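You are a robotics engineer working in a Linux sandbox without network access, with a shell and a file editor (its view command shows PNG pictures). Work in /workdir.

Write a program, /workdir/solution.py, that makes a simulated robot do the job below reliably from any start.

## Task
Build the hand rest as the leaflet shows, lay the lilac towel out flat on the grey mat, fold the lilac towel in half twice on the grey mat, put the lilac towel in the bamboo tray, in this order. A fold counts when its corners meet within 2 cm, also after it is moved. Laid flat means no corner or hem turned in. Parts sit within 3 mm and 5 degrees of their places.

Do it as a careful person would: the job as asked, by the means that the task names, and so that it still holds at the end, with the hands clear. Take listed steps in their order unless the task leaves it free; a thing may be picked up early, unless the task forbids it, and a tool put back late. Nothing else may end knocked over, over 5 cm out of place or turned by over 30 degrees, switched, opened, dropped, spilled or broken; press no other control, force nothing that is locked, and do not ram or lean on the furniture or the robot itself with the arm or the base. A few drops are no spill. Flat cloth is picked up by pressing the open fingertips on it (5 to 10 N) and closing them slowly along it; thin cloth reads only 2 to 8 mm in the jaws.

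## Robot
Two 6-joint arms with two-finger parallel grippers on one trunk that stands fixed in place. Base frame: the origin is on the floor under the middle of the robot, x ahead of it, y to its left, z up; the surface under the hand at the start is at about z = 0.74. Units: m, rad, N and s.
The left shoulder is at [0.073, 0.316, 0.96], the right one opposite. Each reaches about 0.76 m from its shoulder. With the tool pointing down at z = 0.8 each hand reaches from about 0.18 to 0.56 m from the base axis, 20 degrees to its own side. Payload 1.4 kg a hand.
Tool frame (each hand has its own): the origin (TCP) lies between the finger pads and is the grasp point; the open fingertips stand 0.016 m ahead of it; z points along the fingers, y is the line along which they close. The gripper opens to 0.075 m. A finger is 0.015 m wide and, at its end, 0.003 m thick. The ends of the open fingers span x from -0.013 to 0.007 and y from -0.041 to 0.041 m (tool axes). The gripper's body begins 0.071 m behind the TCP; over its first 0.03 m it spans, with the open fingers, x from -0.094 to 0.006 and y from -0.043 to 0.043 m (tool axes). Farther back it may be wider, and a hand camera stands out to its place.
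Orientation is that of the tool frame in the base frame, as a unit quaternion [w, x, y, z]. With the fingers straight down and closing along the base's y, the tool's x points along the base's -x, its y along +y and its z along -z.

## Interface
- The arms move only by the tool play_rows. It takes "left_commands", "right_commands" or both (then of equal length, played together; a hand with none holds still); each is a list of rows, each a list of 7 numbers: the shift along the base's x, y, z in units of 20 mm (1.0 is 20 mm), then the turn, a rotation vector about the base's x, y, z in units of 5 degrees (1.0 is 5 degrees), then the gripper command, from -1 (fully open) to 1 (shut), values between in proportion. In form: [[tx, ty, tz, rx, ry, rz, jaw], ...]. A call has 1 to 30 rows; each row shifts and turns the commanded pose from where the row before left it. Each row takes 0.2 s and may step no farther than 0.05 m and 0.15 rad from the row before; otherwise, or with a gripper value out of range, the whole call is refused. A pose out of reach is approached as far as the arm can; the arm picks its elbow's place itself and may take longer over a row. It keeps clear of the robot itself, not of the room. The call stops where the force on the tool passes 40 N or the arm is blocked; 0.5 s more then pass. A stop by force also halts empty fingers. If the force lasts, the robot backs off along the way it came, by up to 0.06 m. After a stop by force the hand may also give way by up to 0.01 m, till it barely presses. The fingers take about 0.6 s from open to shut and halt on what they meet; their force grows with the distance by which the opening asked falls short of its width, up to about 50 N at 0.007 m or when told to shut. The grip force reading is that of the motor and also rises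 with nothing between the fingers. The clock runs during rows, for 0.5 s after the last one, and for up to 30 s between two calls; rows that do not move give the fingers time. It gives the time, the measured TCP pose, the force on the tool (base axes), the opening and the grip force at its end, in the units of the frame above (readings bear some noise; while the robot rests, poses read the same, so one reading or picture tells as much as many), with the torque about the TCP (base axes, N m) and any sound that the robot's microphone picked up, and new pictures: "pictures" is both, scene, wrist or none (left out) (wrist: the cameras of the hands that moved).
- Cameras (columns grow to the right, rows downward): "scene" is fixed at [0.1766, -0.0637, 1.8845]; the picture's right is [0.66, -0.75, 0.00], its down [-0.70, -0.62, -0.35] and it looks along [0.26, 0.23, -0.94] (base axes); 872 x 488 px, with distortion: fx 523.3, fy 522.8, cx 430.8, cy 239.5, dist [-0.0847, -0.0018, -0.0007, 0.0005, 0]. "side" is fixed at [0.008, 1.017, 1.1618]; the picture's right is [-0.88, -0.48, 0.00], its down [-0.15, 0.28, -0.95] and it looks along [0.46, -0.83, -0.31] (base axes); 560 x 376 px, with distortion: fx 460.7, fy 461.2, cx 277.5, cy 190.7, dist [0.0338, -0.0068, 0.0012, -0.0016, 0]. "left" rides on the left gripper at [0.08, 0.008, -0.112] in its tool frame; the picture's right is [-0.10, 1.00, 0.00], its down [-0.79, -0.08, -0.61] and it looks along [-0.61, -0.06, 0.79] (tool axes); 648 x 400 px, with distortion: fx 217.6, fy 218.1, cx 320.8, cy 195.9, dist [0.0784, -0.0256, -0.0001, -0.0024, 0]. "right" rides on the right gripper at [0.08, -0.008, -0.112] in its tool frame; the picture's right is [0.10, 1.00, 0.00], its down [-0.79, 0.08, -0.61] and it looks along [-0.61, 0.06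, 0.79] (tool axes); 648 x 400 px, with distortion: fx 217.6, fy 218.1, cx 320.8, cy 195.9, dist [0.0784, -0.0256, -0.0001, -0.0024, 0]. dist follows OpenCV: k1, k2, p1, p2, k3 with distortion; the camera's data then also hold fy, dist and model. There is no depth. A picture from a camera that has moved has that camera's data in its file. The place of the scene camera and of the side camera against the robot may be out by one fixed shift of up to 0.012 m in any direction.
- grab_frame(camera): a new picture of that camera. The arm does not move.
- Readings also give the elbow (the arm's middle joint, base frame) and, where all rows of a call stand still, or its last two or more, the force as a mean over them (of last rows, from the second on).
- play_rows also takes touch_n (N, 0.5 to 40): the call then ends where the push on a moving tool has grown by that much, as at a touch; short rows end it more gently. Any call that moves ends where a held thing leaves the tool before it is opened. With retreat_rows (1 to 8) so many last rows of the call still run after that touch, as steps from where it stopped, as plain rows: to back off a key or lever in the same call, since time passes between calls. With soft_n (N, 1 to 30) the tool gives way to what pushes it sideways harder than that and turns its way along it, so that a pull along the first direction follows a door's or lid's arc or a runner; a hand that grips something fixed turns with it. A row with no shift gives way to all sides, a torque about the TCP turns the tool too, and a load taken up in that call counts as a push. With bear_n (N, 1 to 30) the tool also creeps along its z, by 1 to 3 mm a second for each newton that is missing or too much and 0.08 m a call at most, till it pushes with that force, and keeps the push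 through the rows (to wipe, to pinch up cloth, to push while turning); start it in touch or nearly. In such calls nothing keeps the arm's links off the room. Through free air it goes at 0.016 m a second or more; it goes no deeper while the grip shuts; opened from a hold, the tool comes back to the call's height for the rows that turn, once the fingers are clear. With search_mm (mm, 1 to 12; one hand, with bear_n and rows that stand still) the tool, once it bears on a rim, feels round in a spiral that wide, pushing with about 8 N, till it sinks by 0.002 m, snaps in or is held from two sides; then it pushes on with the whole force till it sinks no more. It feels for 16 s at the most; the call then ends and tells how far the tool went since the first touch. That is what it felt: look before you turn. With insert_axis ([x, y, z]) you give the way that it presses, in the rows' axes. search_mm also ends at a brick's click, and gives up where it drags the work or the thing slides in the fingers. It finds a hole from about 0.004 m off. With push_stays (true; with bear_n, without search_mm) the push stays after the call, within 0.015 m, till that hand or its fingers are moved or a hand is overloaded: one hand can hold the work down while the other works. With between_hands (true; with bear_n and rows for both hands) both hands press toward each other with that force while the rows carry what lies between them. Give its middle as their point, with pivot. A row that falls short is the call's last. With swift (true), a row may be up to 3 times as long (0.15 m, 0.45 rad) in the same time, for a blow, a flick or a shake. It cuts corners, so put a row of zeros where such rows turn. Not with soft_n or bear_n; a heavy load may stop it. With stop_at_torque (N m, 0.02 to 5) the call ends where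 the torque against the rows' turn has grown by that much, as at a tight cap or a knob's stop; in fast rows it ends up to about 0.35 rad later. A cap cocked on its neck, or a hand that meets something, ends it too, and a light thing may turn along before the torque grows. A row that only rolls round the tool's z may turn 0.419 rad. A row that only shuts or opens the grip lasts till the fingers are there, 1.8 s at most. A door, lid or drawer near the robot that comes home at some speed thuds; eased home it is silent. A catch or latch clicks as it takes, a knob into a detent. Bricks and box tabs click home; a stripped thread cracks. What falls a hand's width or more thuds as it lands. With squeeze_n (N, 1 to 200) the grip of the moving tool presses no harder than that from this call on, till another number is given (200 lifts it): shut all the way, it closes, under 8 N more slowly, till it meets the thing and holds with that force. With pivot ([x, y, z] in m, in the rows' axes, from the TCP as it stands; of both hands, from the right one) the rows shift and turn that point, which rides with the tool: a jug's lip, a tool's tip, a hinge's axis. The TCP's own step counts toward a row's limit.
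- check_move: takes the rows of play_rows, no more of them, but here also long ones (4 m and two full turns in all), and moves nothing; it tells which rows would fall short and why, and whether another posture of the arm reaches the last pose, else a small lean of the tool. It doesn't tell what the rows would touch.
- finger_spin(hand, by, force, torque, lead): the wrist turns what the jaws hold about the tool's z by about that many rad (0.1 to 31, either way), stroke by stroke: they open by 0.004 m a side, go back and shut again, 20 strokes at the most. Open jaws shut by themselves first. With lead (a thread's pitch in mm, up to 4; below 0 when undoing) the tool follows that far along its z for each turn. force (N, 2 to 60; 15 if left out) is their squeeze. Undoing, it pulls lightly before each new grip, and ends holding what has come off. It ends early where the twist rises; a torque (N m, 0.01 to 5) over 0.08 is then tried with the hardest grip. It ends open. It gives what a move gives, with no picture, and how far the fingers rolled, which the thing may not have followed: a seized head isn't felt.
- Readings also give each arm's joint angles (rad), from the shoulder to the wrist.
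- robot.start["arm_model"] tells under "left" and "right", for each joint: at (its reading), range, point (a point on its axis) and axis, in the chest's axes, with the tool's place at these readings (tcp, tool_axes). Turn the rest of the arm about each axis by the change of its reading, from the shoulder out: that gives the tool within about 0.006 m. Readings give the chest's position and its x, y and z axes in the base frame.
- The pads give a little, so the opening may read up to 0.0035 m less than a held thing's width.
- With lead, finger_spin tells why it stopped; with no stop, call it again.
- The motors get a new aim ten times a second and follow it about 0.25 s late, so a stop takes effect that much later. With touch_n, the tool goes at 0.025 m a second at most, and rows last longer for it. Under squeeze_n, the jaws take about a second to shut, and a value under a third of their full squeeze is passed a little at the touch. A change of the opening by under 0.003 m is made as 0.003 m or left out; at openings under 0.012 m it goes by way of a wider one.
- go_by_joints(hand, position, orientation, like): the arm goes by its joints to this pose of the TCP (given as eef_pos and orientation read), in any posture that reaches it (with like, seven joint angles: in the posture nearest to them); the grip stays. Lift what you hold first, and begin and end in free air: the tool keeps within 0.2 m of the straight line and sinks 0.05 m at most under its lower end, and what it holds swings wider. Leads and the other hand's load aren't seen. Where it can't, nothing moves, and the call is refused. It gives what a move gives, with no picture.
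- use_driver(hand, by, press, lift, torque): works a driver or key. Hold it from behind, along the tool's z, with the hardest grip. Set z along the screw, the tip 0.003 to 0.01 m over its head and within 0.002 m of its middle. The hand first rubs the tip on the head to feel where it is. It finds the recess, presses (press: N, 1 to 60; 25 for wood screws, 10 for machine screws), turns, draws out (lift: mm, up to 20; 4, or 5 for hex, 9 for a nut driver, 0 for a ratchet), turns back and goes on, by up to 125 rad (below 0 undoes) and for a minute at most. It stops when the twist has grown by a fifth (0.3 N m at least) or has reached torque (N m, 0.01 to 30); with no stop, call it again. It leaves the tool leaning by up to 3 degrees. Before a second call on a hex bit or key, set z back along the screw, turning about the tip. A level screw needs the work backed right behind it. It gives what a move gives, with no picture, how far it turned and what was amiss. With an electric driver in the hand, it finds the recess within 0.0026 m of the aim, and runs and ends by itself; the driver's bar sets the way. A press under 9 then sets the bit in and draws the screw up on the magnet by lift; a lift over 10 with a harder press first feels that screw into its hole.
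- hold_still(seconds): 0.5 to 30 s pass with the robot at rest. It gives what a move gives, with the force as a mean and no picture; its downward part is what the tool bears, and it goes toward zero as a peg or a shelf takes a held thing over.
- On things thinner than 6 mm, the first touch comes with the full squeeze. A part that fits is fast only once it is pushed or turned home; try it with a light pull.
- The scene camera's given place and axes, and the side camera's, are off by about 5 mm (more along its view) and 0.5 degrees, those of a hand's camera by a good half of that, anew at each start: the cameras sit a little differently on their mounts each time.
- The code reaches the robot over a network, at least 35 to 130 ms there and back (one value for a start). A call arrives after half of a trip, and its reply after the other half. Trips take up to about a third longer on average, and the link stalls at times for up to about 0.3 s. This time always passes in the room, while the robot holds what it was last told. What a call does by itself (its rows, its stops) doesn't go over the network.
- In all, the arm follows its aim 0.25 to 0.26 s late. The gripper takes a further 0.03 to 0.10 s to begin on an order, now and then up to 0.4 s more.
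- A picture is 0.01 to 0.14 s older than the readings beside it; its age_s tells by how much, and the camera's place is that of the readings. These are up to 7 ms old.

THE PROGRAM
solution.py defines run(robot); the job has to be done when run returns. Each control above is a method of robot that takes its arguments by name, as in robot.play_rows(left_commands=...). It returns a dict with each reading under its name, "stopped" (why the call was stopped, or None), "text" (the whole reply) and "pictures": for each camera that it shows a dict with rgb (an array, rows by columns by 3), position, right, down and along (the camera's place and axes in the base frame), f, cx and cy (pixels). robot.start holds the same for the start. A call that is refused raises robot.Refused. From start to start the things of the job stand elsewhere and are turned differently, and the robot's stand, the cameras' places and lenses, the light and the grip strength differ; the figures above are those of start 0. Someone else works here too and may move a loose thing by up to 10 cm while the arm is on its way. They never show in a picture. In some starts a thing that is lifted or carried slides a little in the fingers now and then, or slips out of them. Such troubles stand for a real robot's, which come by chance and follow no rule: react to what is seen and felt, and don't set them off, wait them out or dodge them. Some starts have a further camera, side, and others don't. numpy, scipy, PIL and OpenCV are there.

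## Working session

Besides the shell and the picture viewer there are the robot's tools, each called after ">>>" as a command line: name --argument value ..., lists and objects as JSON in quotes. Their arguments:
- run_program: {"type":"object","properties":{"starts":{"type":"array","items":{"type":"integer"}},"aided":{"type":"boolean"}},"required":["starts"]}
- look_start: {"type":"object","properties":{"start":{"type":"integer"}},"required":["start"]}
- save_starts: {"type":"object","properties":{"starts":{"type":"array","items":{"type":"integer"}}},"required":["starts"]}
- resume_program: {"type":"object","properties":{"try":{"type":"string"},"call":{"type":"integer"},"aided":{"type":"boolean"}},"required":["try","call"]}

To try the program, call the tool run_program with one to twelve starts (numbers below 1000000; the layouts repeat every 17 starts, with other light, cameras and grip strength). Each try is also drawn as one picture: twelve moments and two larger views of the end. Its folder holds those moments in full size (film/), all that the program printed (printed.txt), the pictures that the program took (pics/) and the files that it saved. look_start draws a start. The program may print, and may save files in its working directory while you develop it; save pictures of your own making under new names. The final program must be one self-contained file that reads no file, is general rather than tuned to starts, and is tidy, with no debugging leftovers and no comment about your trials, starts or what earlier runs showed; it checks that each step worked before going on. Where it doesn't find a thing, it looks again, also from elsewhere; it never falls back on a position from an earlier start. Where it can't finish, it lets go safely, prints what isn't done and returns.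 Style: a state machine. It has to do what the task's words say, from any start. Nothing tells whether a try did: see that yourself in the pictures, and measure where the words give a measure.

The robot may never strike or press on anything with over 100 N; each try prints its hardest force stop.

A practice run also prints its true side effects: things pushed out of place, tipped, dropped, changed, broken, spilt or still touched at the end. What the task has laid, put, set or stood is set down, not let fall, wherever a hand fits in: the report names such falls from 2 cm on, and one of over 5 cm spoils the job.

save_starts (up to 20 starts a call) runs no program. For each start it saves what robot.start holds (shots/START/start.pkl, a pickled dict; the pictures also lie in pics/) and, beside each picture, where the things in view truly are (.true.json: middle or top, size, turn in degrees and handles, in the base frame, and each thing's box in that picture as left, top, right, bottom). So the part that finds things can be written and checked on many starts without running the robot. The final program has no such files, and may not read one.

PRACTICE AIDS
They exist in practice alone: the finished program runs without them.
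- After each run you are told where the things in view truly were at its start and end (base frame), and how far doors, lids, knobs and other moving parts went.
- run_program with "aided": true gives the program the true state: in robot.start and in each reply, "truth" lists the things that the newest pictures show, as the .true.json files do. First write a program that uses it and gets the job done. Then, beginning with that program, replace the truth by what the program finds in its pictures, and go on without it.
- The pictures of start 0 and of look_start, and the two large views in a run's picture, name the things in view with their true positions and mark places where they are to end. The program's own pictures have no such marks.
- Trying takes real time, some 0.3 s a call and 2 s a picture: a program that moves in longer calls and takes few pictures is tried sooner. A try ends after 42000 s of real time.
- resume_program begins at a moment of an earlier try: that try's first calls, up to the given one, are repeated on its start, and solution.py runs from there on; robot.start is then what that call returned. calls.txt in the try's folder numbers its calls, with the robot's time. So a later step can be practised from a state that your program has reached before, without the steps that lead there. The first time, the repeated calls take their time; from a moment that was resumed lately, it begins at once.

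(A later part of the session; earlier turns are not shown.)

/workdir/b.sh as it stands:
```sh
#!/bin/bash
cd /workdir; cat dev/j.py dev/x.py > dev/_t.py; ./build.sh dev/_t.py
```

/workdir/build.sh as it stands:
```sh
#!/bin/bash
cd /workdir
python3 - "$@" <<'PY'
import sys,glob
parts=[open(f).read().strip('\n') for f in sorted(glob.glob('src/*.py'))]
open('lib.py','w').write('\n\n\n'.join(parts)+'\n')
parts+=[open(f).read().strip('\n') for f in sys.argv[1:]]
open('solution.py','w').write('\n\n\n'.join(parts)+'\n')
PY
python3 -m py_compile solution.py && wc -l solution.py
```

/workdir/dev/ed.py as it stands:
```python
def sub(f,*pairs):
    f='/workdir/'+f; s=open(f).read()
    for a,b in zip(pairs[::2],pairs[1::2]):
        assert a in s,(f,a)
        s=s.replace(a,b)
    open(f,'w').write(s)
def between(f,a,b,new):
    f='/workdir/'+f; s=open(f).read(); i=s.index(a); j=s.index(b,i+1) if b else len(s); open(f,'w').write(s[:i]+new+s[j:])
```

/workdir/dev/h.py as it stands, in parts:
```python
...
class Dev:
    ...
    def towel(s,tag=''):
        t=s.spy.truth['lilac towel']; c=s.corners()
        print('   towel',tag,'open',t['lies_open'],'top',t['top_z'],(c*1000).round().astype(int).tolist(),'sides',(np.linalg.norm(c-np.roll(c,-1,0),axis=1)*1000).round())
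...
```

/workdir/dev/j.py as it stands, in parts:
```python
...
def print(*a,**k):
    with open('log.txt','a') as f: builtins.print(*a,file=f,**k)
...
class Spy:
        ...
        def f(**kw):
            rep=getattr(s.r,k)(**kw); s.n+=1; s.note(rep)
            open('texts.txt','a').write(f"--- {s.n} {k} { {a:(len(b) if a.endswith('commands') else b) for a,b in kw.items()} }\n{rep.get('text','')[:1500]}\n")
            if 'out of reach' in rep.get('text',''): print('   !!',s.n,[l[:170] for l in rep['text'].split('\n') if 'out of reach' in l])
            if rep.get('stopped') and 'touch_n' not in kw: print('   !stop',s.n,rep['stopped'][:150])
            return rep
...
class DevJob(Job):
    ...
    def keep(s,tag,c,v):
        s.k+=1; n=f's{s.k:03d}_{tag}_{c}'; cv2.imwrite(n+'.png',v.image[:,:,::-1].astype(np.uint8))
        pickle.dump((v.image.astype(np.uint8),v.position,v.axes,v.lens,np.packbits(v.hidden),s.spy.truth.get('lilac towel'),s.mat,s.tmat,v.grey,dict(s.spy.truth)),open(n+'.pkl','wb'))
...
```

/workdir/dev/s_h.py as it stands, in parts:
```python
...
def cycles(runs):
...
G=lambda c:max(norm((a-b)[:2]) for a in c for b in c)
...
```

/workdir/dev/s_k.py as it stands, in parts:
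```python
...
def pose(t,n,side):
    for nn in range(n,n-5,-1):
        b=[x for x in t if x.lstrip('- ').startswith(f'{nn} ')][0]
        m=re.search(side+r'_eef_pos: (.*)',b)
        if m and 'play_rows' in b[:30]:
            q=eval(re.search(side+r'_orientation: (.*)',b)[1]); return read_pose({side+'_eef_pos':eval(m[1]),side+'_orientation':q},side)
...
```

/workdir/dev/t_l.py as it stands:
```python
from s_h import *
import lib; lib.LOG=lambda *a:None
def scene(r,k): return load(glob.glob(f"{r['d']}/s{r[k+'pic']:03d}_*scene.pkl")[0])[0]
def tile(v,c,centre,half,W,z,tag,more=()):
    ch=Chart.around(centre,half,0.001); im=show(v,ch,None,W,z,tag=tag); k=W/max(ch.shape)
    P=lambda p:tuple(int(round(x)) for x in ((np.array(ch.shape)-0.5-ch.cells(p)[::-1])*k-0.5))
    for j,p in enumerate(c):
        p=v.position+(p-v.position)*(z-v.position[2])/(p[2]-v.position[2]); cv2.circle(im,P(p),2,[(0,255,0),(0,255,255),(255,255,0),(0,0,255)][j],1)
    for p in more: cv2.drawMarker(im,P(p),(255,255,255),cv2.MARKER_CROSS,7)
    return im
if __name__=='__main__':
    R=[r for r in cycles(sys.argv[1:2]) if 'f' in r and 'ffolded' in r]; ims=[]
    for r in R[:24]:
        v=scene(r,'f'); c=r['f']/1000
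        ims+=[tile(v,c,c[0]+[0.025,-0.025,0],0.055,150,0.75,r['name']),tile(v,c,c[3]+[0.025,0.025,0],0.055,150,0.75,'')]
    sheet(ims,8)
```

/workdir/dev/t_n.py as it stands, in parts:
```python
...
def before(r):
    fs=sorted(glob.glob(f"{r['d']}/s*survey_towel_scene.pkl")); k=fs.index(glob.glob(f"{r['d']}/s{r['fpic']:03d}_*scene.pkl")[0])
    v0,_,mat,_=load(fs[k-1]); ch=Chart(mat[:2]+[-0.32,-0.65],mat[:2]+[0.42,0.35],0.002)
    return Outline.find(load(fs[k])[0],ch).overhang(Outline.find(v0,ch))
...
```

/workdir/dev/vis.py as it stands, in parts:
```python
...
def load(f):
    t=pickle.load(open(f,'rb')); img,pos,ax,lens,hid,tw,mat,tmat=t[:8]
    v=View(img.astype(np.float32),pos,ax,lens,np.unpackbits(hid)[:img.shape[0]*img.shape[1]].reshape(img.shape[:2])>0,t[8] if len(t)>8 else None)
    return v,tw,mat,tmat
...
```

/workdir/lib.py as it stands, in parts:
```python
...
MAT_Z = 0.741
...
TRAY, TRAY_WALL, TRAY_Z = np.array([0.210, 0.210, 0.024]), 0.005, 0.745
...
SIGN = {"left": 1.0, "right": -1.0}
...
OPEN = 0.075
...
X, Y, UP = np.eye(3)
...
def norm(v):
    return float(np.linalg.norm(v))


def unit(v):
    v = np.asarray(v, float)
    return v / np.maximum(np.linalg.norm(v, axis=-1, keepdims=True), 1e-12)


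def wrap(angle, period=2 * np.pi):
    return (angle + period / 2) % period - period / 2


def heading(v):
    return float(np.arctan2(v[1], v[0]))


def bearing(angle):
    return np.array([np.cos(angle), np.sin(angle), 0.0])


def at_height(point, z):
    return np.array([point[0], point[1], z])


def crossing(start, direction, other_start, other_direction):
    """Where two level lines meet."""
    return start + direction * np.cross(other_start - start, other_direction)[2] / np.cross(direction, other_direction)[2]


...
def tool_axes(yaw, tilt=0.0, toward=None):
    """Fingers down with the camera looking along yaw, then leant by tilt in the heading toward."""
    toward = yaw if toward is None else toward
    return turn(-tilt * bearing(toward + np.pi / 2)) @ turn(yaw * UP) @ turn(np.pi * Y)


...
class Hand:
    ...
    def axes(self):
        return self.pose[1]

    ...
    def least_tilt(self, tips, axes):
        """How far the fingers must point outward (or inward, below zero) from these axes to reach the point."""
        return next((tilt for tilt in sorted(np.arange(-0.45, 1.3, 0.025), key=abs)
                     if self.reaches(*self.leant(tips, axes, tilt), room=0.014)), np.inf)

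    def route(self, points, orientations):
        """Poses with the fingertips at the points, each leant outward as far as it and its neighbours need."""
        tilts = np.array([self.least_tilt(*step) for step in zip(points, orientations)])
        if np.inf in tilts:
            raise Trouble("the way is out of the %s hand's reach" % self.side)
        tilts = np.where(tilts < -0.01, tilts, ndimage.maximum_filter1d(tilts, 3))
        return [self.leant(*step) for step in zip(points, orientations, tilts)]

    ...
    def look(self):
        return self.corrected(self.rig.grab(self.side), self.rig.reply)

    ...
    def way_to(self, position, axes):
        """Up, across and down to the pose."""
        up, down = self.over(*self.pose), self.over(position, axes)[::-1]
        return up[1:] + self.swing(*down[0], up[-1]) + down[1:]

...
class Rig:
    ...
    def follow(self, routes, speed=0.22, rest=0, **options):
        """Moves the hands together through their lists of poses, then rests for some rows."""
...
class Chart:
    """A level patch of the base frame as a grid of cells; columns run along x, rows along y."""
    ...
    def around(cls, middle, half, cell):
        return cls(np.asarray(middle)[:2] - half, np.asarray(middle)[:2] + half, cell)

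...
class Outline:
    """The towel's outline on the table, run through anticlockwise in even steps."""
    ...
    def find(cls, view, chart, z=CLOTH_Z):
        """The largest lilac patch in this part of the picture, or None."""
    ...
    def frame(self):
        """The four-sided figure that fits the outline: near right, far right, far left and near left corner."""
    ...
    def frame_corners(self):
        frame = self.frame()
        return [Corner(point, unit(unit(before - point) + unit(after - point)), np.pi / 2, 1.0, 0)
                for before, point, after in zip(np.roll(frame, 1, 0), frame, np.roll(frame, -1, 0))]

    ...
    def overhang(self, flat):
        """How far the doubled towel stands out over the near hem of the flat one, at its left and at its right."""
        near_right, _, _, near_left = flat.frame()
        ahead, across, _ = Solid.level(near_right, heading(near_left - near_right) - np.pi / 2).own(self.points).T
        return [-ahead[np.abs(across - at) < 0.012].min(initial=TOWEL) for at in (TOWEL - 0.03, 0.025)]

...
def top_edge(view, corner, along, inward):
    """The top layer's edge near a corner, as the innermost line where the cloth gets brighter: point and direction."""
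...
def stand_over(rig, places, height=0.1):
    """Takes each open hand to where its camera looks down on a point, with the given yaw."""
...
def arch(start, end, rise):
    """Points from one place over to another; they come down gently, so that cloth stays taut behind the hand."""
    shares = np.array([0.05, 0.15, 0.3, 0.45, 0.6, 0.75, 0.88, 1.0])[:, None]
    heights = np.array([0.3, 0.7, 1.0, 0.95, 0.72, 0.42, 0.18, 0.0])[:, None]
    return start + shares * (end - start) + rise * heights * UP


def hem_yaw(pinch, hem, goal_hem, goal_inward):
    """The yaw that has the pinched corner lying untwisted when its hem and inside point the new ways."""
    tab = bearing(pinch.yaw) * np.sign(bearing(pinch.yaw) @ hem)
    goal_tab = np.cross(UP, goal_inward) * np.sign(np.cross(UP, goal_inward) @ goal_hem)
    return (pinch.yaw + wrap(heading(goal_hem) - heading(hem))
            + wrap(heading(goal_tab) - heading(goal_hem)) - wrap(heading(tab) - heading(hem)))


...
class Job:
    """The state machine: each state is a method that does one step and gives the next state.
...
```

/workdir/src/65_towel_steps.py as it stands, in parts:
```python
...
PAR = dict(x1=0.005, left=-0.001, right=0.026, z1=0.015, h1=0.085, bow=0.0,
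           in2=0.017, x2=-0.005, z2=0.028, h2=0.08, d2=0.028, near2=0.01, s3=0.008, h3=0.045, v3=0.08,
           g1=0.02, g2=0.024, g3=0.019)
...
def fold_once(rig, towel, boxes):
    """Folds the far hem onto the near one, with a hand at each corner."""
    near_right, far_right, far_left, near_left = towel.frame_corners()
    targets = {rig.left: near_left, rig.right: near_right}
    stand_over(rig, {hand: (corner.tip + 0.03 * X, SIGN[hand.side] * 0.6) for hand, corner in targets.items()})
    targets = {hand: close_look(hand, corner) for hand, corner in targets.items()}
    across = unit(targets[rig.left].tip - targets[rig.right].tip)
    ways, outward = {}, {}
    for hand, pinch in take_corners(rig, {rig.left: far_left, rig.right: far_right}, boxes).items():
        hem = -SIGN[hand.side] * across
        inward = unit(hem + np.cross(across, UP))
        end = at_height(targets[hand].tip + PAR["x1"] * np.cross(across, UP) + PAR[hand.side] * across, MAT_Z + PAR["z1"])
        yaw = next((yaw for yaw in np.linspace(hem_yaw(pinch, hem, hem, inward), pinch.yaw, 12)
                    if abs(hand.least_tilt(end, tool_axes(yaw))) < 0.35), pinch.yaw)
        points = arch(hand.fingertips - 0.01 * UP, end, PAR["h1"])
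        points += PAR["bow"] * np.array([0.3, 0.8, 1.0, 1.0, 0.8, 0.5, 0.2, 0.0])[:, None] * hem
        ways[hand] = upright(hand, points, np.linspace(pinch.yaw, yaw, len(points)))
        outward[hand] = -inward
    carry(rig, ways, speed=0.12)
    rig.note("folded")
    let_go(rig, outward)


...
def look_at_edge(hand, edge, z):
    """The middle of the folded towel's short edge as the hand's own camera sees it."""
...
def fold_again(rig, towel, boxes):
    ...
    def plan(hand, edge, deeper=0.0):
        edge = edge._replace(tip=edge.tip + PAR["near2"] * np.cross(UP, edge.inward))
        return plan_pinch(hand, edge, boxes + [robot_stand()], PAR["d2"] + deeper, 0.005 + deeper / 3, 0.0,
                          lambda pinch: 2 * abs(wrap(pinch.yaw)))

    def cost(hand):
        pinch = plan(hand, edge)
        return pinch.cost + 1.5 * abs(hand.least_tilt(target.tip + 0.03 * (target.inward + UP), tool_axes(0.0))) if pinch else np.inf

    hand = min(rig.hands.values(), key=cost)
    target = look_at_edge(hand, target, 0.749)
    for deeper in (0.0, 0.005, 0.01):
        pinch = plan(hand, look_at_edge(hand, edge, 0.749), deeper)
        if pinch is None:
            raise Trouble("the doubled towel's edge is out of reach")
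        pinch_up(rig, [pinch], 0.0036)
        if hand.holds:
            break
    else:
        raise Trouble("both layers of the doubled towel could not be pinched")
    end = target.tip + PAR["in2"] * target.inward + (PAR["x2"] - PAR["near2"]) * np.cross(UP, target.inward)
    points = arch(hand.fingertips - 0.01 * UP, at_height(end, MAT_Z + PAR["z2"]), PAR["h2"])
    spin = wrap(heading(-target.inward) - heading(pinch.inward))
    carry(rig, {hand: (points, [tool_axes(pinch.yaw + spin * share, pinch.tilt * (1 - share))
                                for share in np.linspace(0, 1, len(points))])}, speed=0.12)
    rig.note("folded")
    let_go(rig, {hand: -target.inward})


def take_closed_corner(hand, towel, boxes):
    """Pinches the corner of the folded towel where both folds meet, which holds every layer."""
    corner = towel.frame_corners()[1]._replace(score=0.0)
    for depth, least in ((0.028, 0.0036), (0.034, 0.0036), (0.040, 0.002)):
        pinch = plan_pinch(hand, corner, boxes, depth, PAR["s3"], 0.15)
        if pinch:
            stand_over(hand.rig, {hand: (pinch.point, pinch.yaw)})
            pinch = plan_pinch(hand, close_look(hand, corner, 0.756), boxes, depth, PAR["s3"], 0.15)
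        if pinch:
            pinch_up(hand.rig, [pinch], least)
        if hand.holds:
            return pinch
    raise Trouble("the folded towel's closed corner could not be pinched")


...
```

```bash
cd /workdir && cat > dev/t_o.py <<'EOF'
from t_l import *
def flat_of(r):
    fs=sorted(glob.glob(f"{r['d']}/s*survey_towel_scene.pkl")); k=fs.index(glob.glob(f"{r['d']}/s{r['fpic']:03d}_*scene.pkl")[0])
    v0,_,mat,_=load(fs[k-1]); ch=Chart(mat[:2]+[-0.32,-0.65],mat[:2]+[0.42,0.35],0.002)
    return Outline.find(v0,ch),load(fs[k])[0],ch
def top_corner(view,start,first,second):
    top=start
    for _ in range(3): top=crossing(*top_edge(view,top,first,second),*top_edge(view,top,second,first))
    return top
def miss(flat,v,half):
    nr,fr,fl,nl=flat.frame(); ahead=unit(fl-nl+fr-nr); left=np.cross(UP,ahead); o=[]
    for c,inw in((nl,-left),(nr,left)):
        t=top_corner(v,at_height(c+0.002*ahead+0.004*inw,0.752),ahead,inw); o.append([(t-c)@ahead,(t-c)@left])
    return np.array(o)
if __name__=='__main__':
    A=[]
    for r in cycles(sys.argv[1:]):
        if 'f' not in r or G(r['f'][:2])>60: continue
        flat,v,ch=flat_of(r); half=Outline.find(v,ch); m=1000*miss(flat,v,half); F=r['f']; T=np.array([F[1]-F[0],F[2]-F[3]])[:,:2]
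        oh=1000*np.array(half.overhang(flat)); A.append(np.r_[(m-T).ravel(),-oh-T[:,0]])
        if np.abs(A[-1][:4]).max()>6: print(r['name'],T.ravel(),m.round().ravel(),oh.round(),(F[[0,3]]-r['flat'][[0,3]])[:,:2].ravel())
    A=np.array(A); print(len(A),np.median(A,0),A.std(0),1.48*np.median(np.abs(A-np.median(A,0)),0))
EOF
python3 dev/t_o.py 079 080
```

```text
79_34 [-15   3  -7   2] [-23.   7.  -9.   1.] [23. 10.] [-1  1  2 -1]
79_35 [11  8 -9  5] [-2.  8. -8.  3.] [12.  8.] [-4  2  3 -1]
79_35 [-8  4 -6 18] [-7.  6.  1. 10.] [ 6. 11.] [ 1 -1  2  0]
79_36 [-23   0 -34   6] [-20.   2.  -5.   5.] [20. 37.] [ 4  0  1 -2]
79_36 [-11   6 -17  11] [-11.   5. -26.  11.] [12. 28.] [ 5  2 -1 -1]
79_37 [ -7   1 -24   1] [-10.   1.   2.  -0.] [14. 31.] [ 0  1  1 -2]
79_38 [-14   0  -2   7] [11.  1. -1.  3.] [15.  5.] [ 0  4 -1  0]
79_38 [-2  4 -2 13] [-5. -0.  6.  6.] [7. 6.] [-1  1 -1 -1]
79_38 [-14   5  -7   4] [-17.   4. -14.  -0.] [19. 15.] [1 2 0 0]
79_39 [ 1  1 -3  9] [12.  3. -6. 12.] [ 4. 10.] [ 1  0  1 -3]
79_40 [-12  -5 -19  -9] [-17. -12. -19. -11.] [20. 25.] [ 1  0  3 -1]
79_40 [28  5  5  2] [34.  5.  4.  6.] [7. 3.] [ 0  0 -1 -1]
79_40 [ 6  1 -7  4] [  0.  11. -10.   3.] [16. 10.] [ 0  0  1 -2]
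79_41 [-5 -1 -8  8] [2. 3. 5. 2.] [ 9. 10.] [ 0  1  2 -1]
79_41 [  2   5 -27   9] [ 11.   3. -11.   8.] [ 2. 28.] [-1  2 -1  0]
79_42 [-4  4 -6  6] [-14.   5.  -8.  14.] [13. 10.] [-1  1  2 -2]
79_42 [-15   7  -7  14] [14. -7. -2. 24.] [15.  7.] [ 3 -4 -1  0]
79_42 [-8 -1  5 15] [ 2.  1.  4. 32.] [ 8. 16.] [ 1  2 -1  0]
79_43 [ 4  8 -5 11] [ 4.  5. -3.  2.] [ 7. 21.] [-1  0 -2  0]
79_43 [17  7  6  6] [31. 12.  0. 15.] [2. 2.] [0 0 0 0]
79_43 [0 7 1 7] [-2.  5. 10. 12.] [2. 8.] [-1  4 -6  0]
79_44 [ 1  6  2 10] [14.  3. 10.  4.] [3. 3.] [-2  2  1 -1]
79_44 [ 1  3  9 -1] [12.  2. -0.  0.] [2. 8.] [-3  4 -3  0]
79_44 [  3  11 -10   4] [ 12.   8. -17.  -4.] [ 7. 17.] [ 0  0 -2 -1]
79_45 [-17  -1   3  13] [-22.   1.  21.   8.] [21.  4.] [0 0 0 0]
80_46 [-12   8  -5  14] [-21.   9.  -6.  14.] [20.  7.] [-2  1  1  0]
80_46 [-4  3 -7  7] [-5.  4. -0.  5.] [ 4. 13.] [ 1  3 -1  0]
80_47 [-1 13 -8 16] [-6. 11. -1. 14.] [5. 6.] [0 1 0 0]
80_48 [-3  3 -8 18] [ 7.  4. -2. 15.] [6. 6.] [ 1  2  5 -2]
80_48 [ 2  9 -2 19] [-3.  9. -4. 13.] [ 4. 18.] [ 0  3  1 -1]
80_49 [ 4 10 -3  9] [  8.  10. -13.   8.] [-2. 19.] [-1  3 -9 -2]
80_50 [ 2  5 -6 25] [47.  7. 54.  4.] [6. 8.] [ 1  2  2 -2]
80_50 [ 9 17 -8 18] [ 9. 15.  1. 14.] [ 4. 13.] [-1  0  1 -1]
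80_50 [  3  14 -15  15] [-3. 12.  2. 18.] [5. 0.] [ 1  0 13 -3]
80_51 [ -7  13 -10  16] [-13.  16.  10.  10.] [15. 14.] [-2  1  2  0]
80_51 [-4  3 -4 18] [-15.   7.   6.   9.] [14. 11.] [0 0 0 0]
80_52 [  8   8 -11  15] [-10.  12.  -4.  12.] [12.  5.] [-13   5   5   0]
80_52 [-25  15 -11  20] [ 2. 14. -6. 20.] [32. 10.] [ 1  2  0 -2]
80_53 [ -4   2 -23  18] [ 19.   7. -10.  12.] [ 1. 28.] [ 4  4 -1 -1]
80_53 [ 0  9 -8 17] [-8. 14. -7. 24.] [ 8. 10.] [ 3  2  3 -2]
80_54 [ 2  3 -4 16] [44.  7.  6. 10.] [ 5. 11.] [ 1  2  1 -2]
80_54 [ -7  11 -23  21] [ -4.  13. -12.  17.] [ 3. 28.] [ 6  2  1 -1]
80_55 [22 16  3 15] [21. 12. -1. 42.] [ 4. 11.] [2 2 0 0]
80_55 [12  9 15 14] [ 6.  9. 11.  6.] [9. 3.] [0 0 0 0]
80_56 [ 1  7 -6 17] [-1.  8.  9. 12.] [ 2. 11.] [-1  4  0  0]
80_57 [ 1  6 -3 15] [-5.  3. 16. 10.] [3. 2.] [ 2  2  2 -1]
80_57 [ 1  8 -7 10] [-8.  6. -5.  9.] [7. 6.] [0 0 0 0]
60 [-1.718  0.471  2.752 -1.799 -4.651 -4.347] [12.08   3.506 10.986  6.583  7.471  6.135] [6.129 3.126 7.47  4.337 5.052 4.436]
```

```bash
cd /workdir && cat > dev/t_p.py <<'EOF'
from t_o import *
def feats(v,middle,level):
    outline=Outline.find(v,Chart.around(middle,0.14,0.001),level+0.011)
    nr,fr,fl,nl=outline.frame(); ahead,right=unit(fl-nl),unit(nr-nl)
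    top=top_corner(v,at_height(nl+0.01*(ahead+right),level+0.023),ahead,right)
    ahead=unit(fr-nr+fl-nl); left=np.cross(UP,ahead)
    own=(outline.points-top)@np.array([ahead,left]).T; x,y=own.T
    ex=lambda m,a,f:f(a[m]) if m.any() else np.nan
    d=dict(nearL=ex(abs(y+0.015)<0.012,x,np.min),leftN=ex(abs(x-0.02)<0.012,y,np.max),farL=ex(abs(y+0.02)<0.012,x,np.max),rightN=ex(abs(x-0.025)<0.012,y,np.min),
        nearR=ex(abs(y+0.115)<0.012,x,np.min),farR=ex(abs(y+0.115)<0.012,x,np.max),leftF=ex(abs(x-0.115)<0.012,y,np.max),rightF=ex(abs(x-0.115)<0.012,y,np.min),
        diag=((y-x)/2**.5).max())
    return top,np.array([ahead,left]),{k:1000*a for k,a in d.items()}
if __name__=='__main__':
    D=[]
    for r in cycles(sys.argv[1:]):
        if not('p' in r and 'pdown' in r and 'sfolded' in r): continue
        c=r['p']/1000; top,ax,f=feats(scene(r,'p'),c.mean(0)+[0.07,-0.07,0],TRAY_Z); F=r['f']; t=1000*(c-c[3])@ax.T
        f.update(Lx=F[1,0]-F[0,0],Ly=F[1,1]-F[0,1],Rx=F[2,0]-F[3,0],Ry=F[2,1]-F[3,1]); D.append((r['name'],f,t,G(r['p']),1000*(top-c[3])@ax.T))
    pickle.dump(D,open('/workdir/my/D.pkl','wb'))
EOF
python3 dev/t_p.py 079 080; cat > dev/t_q.py <<'EOF'
import pickle,numpy as np,itertools
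D=pickle.load(open('/workdir/my/D.pkl','rb')); K=list(D[0][1]); Xa=np.array([[d[1][k] for k in K] for d in D]); T=np.array([d[2] for d in D]); Gs=np.array([d[3] for d in D])
print(len(D),dict(zip(K,np.nanmean(Xa,0).round())),'top err',np.array([d[4] for d in D]).mean(0),np.array([d[4] for d in D]).std(0))
Xa=np.where(np.isnan(Xa),np.nanmean(Xa,0),Xa); Xc=Xa-Xa.mean(0)
def loo(cols,y):
    A=np.c_[np.ones(len(y)),Xc[:,cols]]; H=A@np.linalg.pinv(A); r=(y-H@y)/(1-np.diag(H)); return r,np.linalg.pinv(A)@y
for allowed in (K,K[:-4]):
  P=np.zeros_like(T)
  for j,n in enumerate(['BL','TL','TR']):
    for a in (0,1):
        y=T[:,j,a]; best=min((loo(list(c),y)[0].std()+0.1*len(c),c) for m in (1,2,3,4) for c in itertools.combinations(range(len(allowed)),m))
        r,w=loo(list(best[1]),y); P[:,j,a]=y-r; print(n,'xy'[a],f'{y.std():.1f}->{r.std():.1f}',f'{w[0]:.1f}',{K[c]:float(v.round(2)) for c,v in zip(best[1],w[1:])})
  g=np.linalg.norm(P[:,:,None]-P[:,None],axis=3).max((1,2)); print('G err',(g-Gs).mean(),(g-Gs).std()); print(*[f'{a:.0f}/{b:.0f}' for a,b in sorted(zip(g,Gs))])
EOF
python3 dev/t_q.py
```

```text
51 {'nearL': np.float64(-6.0), 'leftN': np.float64(17.0), 'farL': np.float64(149.0), 'rightN': np.float64(-139.0), 'nearR': np.float64(2.0), 'farR': np.float64(152.0), 'leftF': np.float64(15.0), 'rightF': np.float64(-136.0), 'diag': np.float64(8.0), 'Lx': np.float64(-1.0), 'Ly': np.float64(6.0), 'Rx': np.float64(-5.0), 'Ry': np.float64(12.0)} top err [-0.87505867 -0.94215133] [2.59358516 1.61849349]
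BL x 10.7->5.7 -2.2 {'nearL': 1.42, 'leftF': 0.98, 'rightF': -1.31, 'diag': 1.08}
BL y 9.5->4.9 1.1 {'nearL': 0.74, 'rightN': 0.44, 'diag': 1.28, 'Rx': 0.28}
TL x 12.5->6.7 -0.9 {'nearL': 0.83, 'leftF': 1.23, 'rightF': -1.15, 'Lx': 0.6}
TL y 8.3->5.1 8.7 {'nearL': 1.16, 'diag': 1.41, 'Lx': 0.24}
TR x 7.2->2.8 -0.9 {'farL': 0.4, 'diag': -0.18, 'Rx': 0.52}
TR y 5.7->3.1 14.3 {'leftF': 0.75, 'Ry': -0.3}
G err -1.542838334248038 4.930452859213571
12/9 12/15 12/21 14/20 14/18 14/16 14/16 15/14 16/14 16/17 16/19 17/15 17/17 17/25 17/20 17/10 18/13 18/31 18/17 18/21 18/26 18/21 19/26 19/20 19/19 19/19 20/14 20/34 20/28 20/16 20/22 21/32 21/23 21/19 21/28 22/23 22/19 22/24 23/11 23/26 24/26 24/21 24/24 25/26 26/28 26/25 27/33 28/32 32/28 35/34 36/31
BL x 10.7->5.7 -2.2 {'nearL': 1.42, 'leftF': 0.98, 'rightF': -1.31, 'diag': 1.08}
BL y 9.5->5.1 1.1 {'nearL': 0.67, 'rightN': 0.65, 'diag': 0.97}
TL x 12.5->8.7 -0.9 {'nearL': 0.88, 'leftF': 0.98, 'rightF': -1.24}
TL y 8.3->5.4 8.7 {'nearL': 1.06, 'diag': 1.2}
TR x 7.2->4.2 -0.9 {'leftN': 0.7, 'diag': -1.17}
TR y 5.7->3.1 14.3 {'farL': 0.32, 'farR': -0.47, 'leftF': 0.93}
G err -2.453891566047216 4.7895740988280915
12/9 13/21 13/25 14/16 14/15 14/20 14/11 15/16 15/28 15/14 15/18 15/13 16/15 16/19 16/17 16/14 17/19 17/20 18/17 18/26 18/26 19/17 19/21 19/19 19/20 19/14 19/10 20/26 20/22 20/23 20/21 20/16 20/26 20/28 20/19 21/34 21/21 21/23 21/32 21/24 21/31 22/25 23/19 23/24 24/26 24/33 26/32 28/34 29/28 30/31 33/28
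```

```bash
cd /workdir && python3 - <<'EOF'
import sys; sys.path.insert(0,'dev')
from ed import *
f='src/65_towel_steps.py'
between(f,'PAR = dict(','\n\n\ndef spread_middle','''PAR = dict(left=(0.005, -0.004), right=(0.009, 0.029), z1=0.015, h1=0.085,
           in2={"left": 0.011, "right": 0.015}, x2=-0.001, z2=0.025, h2=0.08, d2=0.028, near2=0.01, s3=0.012, h3=0.045, v3=0.08,
           g1=0.02, g2=0.024, g3=0.019)''')
print(open(f).read()[300:1000])
EOF
cat dev/ed.py
```

```text
 width, and how far it may be off.
FLAT, HALF, QUARTER = (0.296, 0.296, 0.014), (0.151, 0.302, 0.022), (0.153, 0.155, 0.024)
PAR = dict(left=(0.005, -0.004), right=(0.009, 0.029), z1=0.015, h1=0.085,
           in2={"left": 0.011, "right": 0.015}, x2=-0.001, z2=0.025, h2=0.08, d2=0.028, near2=0.01, s3=0.012, h3=0.045, v3=0.08,
           g1=0.02, g2=0.024, g3=0.019)


def spread_middle(mat):
    """Where on the mat the flat towel is best reached by both hands."""
    return placed([np.clip(0.43 - mat[0], -0.035, -0.015), np.clip(-0.02 - mat[1], -0.022, 0.022), 0.0], mat)


def off_arm(point, hand, place):
    """How far a point is, seen from above, from the arm whose hand is at the place."""
def sub(f,*pairs):
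    f='/workdir/'+f; s=open(f).read()
    for a,b in zip(pairs[::2],pairs[1::2]):
        assert a in s,(f,a)
        s=s.replace(a,b)
    open(f,'w').write(s)
def between(f,a,b,new):
    f='/workdir/'+f; s=open(f).read(); i=s.index(a); j=s.index(b,i+1) if b else len(s); open(f,'w').write(s[:i]+new+s[j:])
```

```bash
cd /workdir && python3 - <<'EOF'
import sys; sys.path.insert(0,'dev')
from ed import *
f='src/65_towel_steps.py'
sub(f,'-0.035, -0.015), np.clip','-0.035, -0.005), np.clip',
'''        end = at_height(targets[hand].tip + PAR["x1"] * np.cross(across, UP) + PAR[hand.side] * across, MAT_Z + PAR["z1"])
        yaw = next((yaw for yaw in np.linspace(hem_yaw(pinch, hem, hem, inward), pinch.yaw, 12)
                    if abs(hand.least_tilt(end, tool_axes(yaw))) < 0.35), pinch.yaw)
        points = arch(hand.fingertips - 0.01 * UP, end, PAR["h1"])
        points += PAR["bow"] * np.array([0.3, 0.8, 1.0, 1.0, 0.8, 0.5, 0.2, 0.0])[:, None] * hem
''','''        end = at_height(targets[hand].tip + np.dot(PAR[hand.side], [np.cross(across, UP), across]), MAT_Z + PAR["z1"])
        yaw = hem_yaw(pinch, hem, hem, inward) if end[0] > 0.295 else pinch.yaw
        points = arch(hand.fingertips - 0.01 * UP, end, PAR["h1"])
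''',
'''        pinch = plan(hand, look_at_edge(hand, edge, 0.749), deeper)
''','''        seen = look_at_edge(hand, edge, 0.749)
        pinch = plan(hand, seen, deeper)
''',
'''    end = target.tip + PAR["in2"] * target.inward + (PAR["x2"] - PAR["near2"]) * np.cross(UP, target.inward)
    points = arch(hand.fingertips - 0.01 * UP, at_height(end, MAT_Z + PAR["z2"]), PAR["h2"])
    spin = wrap(heading(-target.inward) - heading(pinch.inward))
''','''    along, spin = np.cross(UP, target.inward), wrap(heading(-target.inward) - heading(pinch.inward))
    short = PAR["in2"][hand.side] + 7 * (np.clip(hand.width, 0.0038, 0.005) - 0.0042)
    end = target.tip + short * target.inward + ((hand.fingertips - seen.tip) @ along + PAR["x2"]) * along
    end = at_height(end, MAT_Z + PAR["z2"])
    end -= 0.023 * at_height(hand.route([end], [tool_axes(pinch.yaw + spin)])[0].axes[:, 2], 0.0)
    points = arch(hand.fingertips - 0.01 * UP, end, PAR["h2"])
''',
'PAR["s3"], 0.15)','PAR["s3"], 0.45)')
EOF
cat > dev/x.py <<'EOF'
DevJob.MOST_TRIES=dict(Job.MOST_TRIES,spread_towel=30,pull_towel=16,unfold_towel=16,put_away=6,second_fold=7,first_fold=4,survey_parts=20,survey_towel=70)
PAR.update(g1=0.024,g2=1,g3=0)
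DevJob.KEEP=('first_fold',)
def fold_anew(s):
    return Job.fold_anew(s) if s.tries['first_fold']<4 and s.tries['check_tray']<3 else None
DevJob.fold_anew=fold_anew
def peek(s,h,tag,pose):
    try:
        if s.rig.follow({h.side:h.way_to(*pose) if norm(h.position-pose[0])>0.2 else [pose]}): print('     peek stopped')
    except Exception as e: print('     peek',e); return
    s.noting=True; s.keep(tag,h.side,h.look()); s.noting=False; print('     peek',tag,f's{s.k}')
def check_first_fold(s):
    if s.overhang is None:
        nr,_,_,nl=s.flat.frame_corners(); T={s.rig.left:nl,s.rig.right:nr}
        try:
            stand_over(s.rig,{h:(c.tip+0.03*X,SIGN[h.side]*0.6) for h,c in T.items()},0.06)
            s.noting=True
            for h in T: s.keep('half',h.side,h.look())
            s.noting=False; print('     peek half',f's{s.k}')
        except Trouble as e: print('     peek',e)
    return Job.check_first_fold(s)
DevJob.check_first_fold=check_first_fold
def check_tray(s):
    h=s.rig.right; h.opening=OPEN; c=s.towel.frame_corners()[3]; d=c.inward
    for tag,back,z,yaw,tilt in (('top',-0.04,0.07,heading(d),0.0),('obl',0.03,0.05,heading(d),0.45),('near',0.03,0.05,heading(d)+0.6,0.45)):
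        tips=at_height(c.tip-back*bearing(yaw),MAT_Z+z); A=tool_axes(yaw,tilt)
        try: peek(s,h,tag,h.route([tips],[A])[0])
        except Trouble as e: print('     peek',e)
    return Job.check_tray(s)
DevJob.check_tray=check_tray
EOF
./b.sh; rm -rf my/var/*; python3 - <<'EOF'
for s in range(58,75): print(s,s%17,end='; ')
EOF
```

```text
2498 solution.py
58 7; 59 8; 60 9; 61 10; 62 11; 63 12; 64 13; 65 14; 66 15; 67 16; 68 0; 69 1; 70 2; 71 3; 72 4; 73 5; 74 6; 
```

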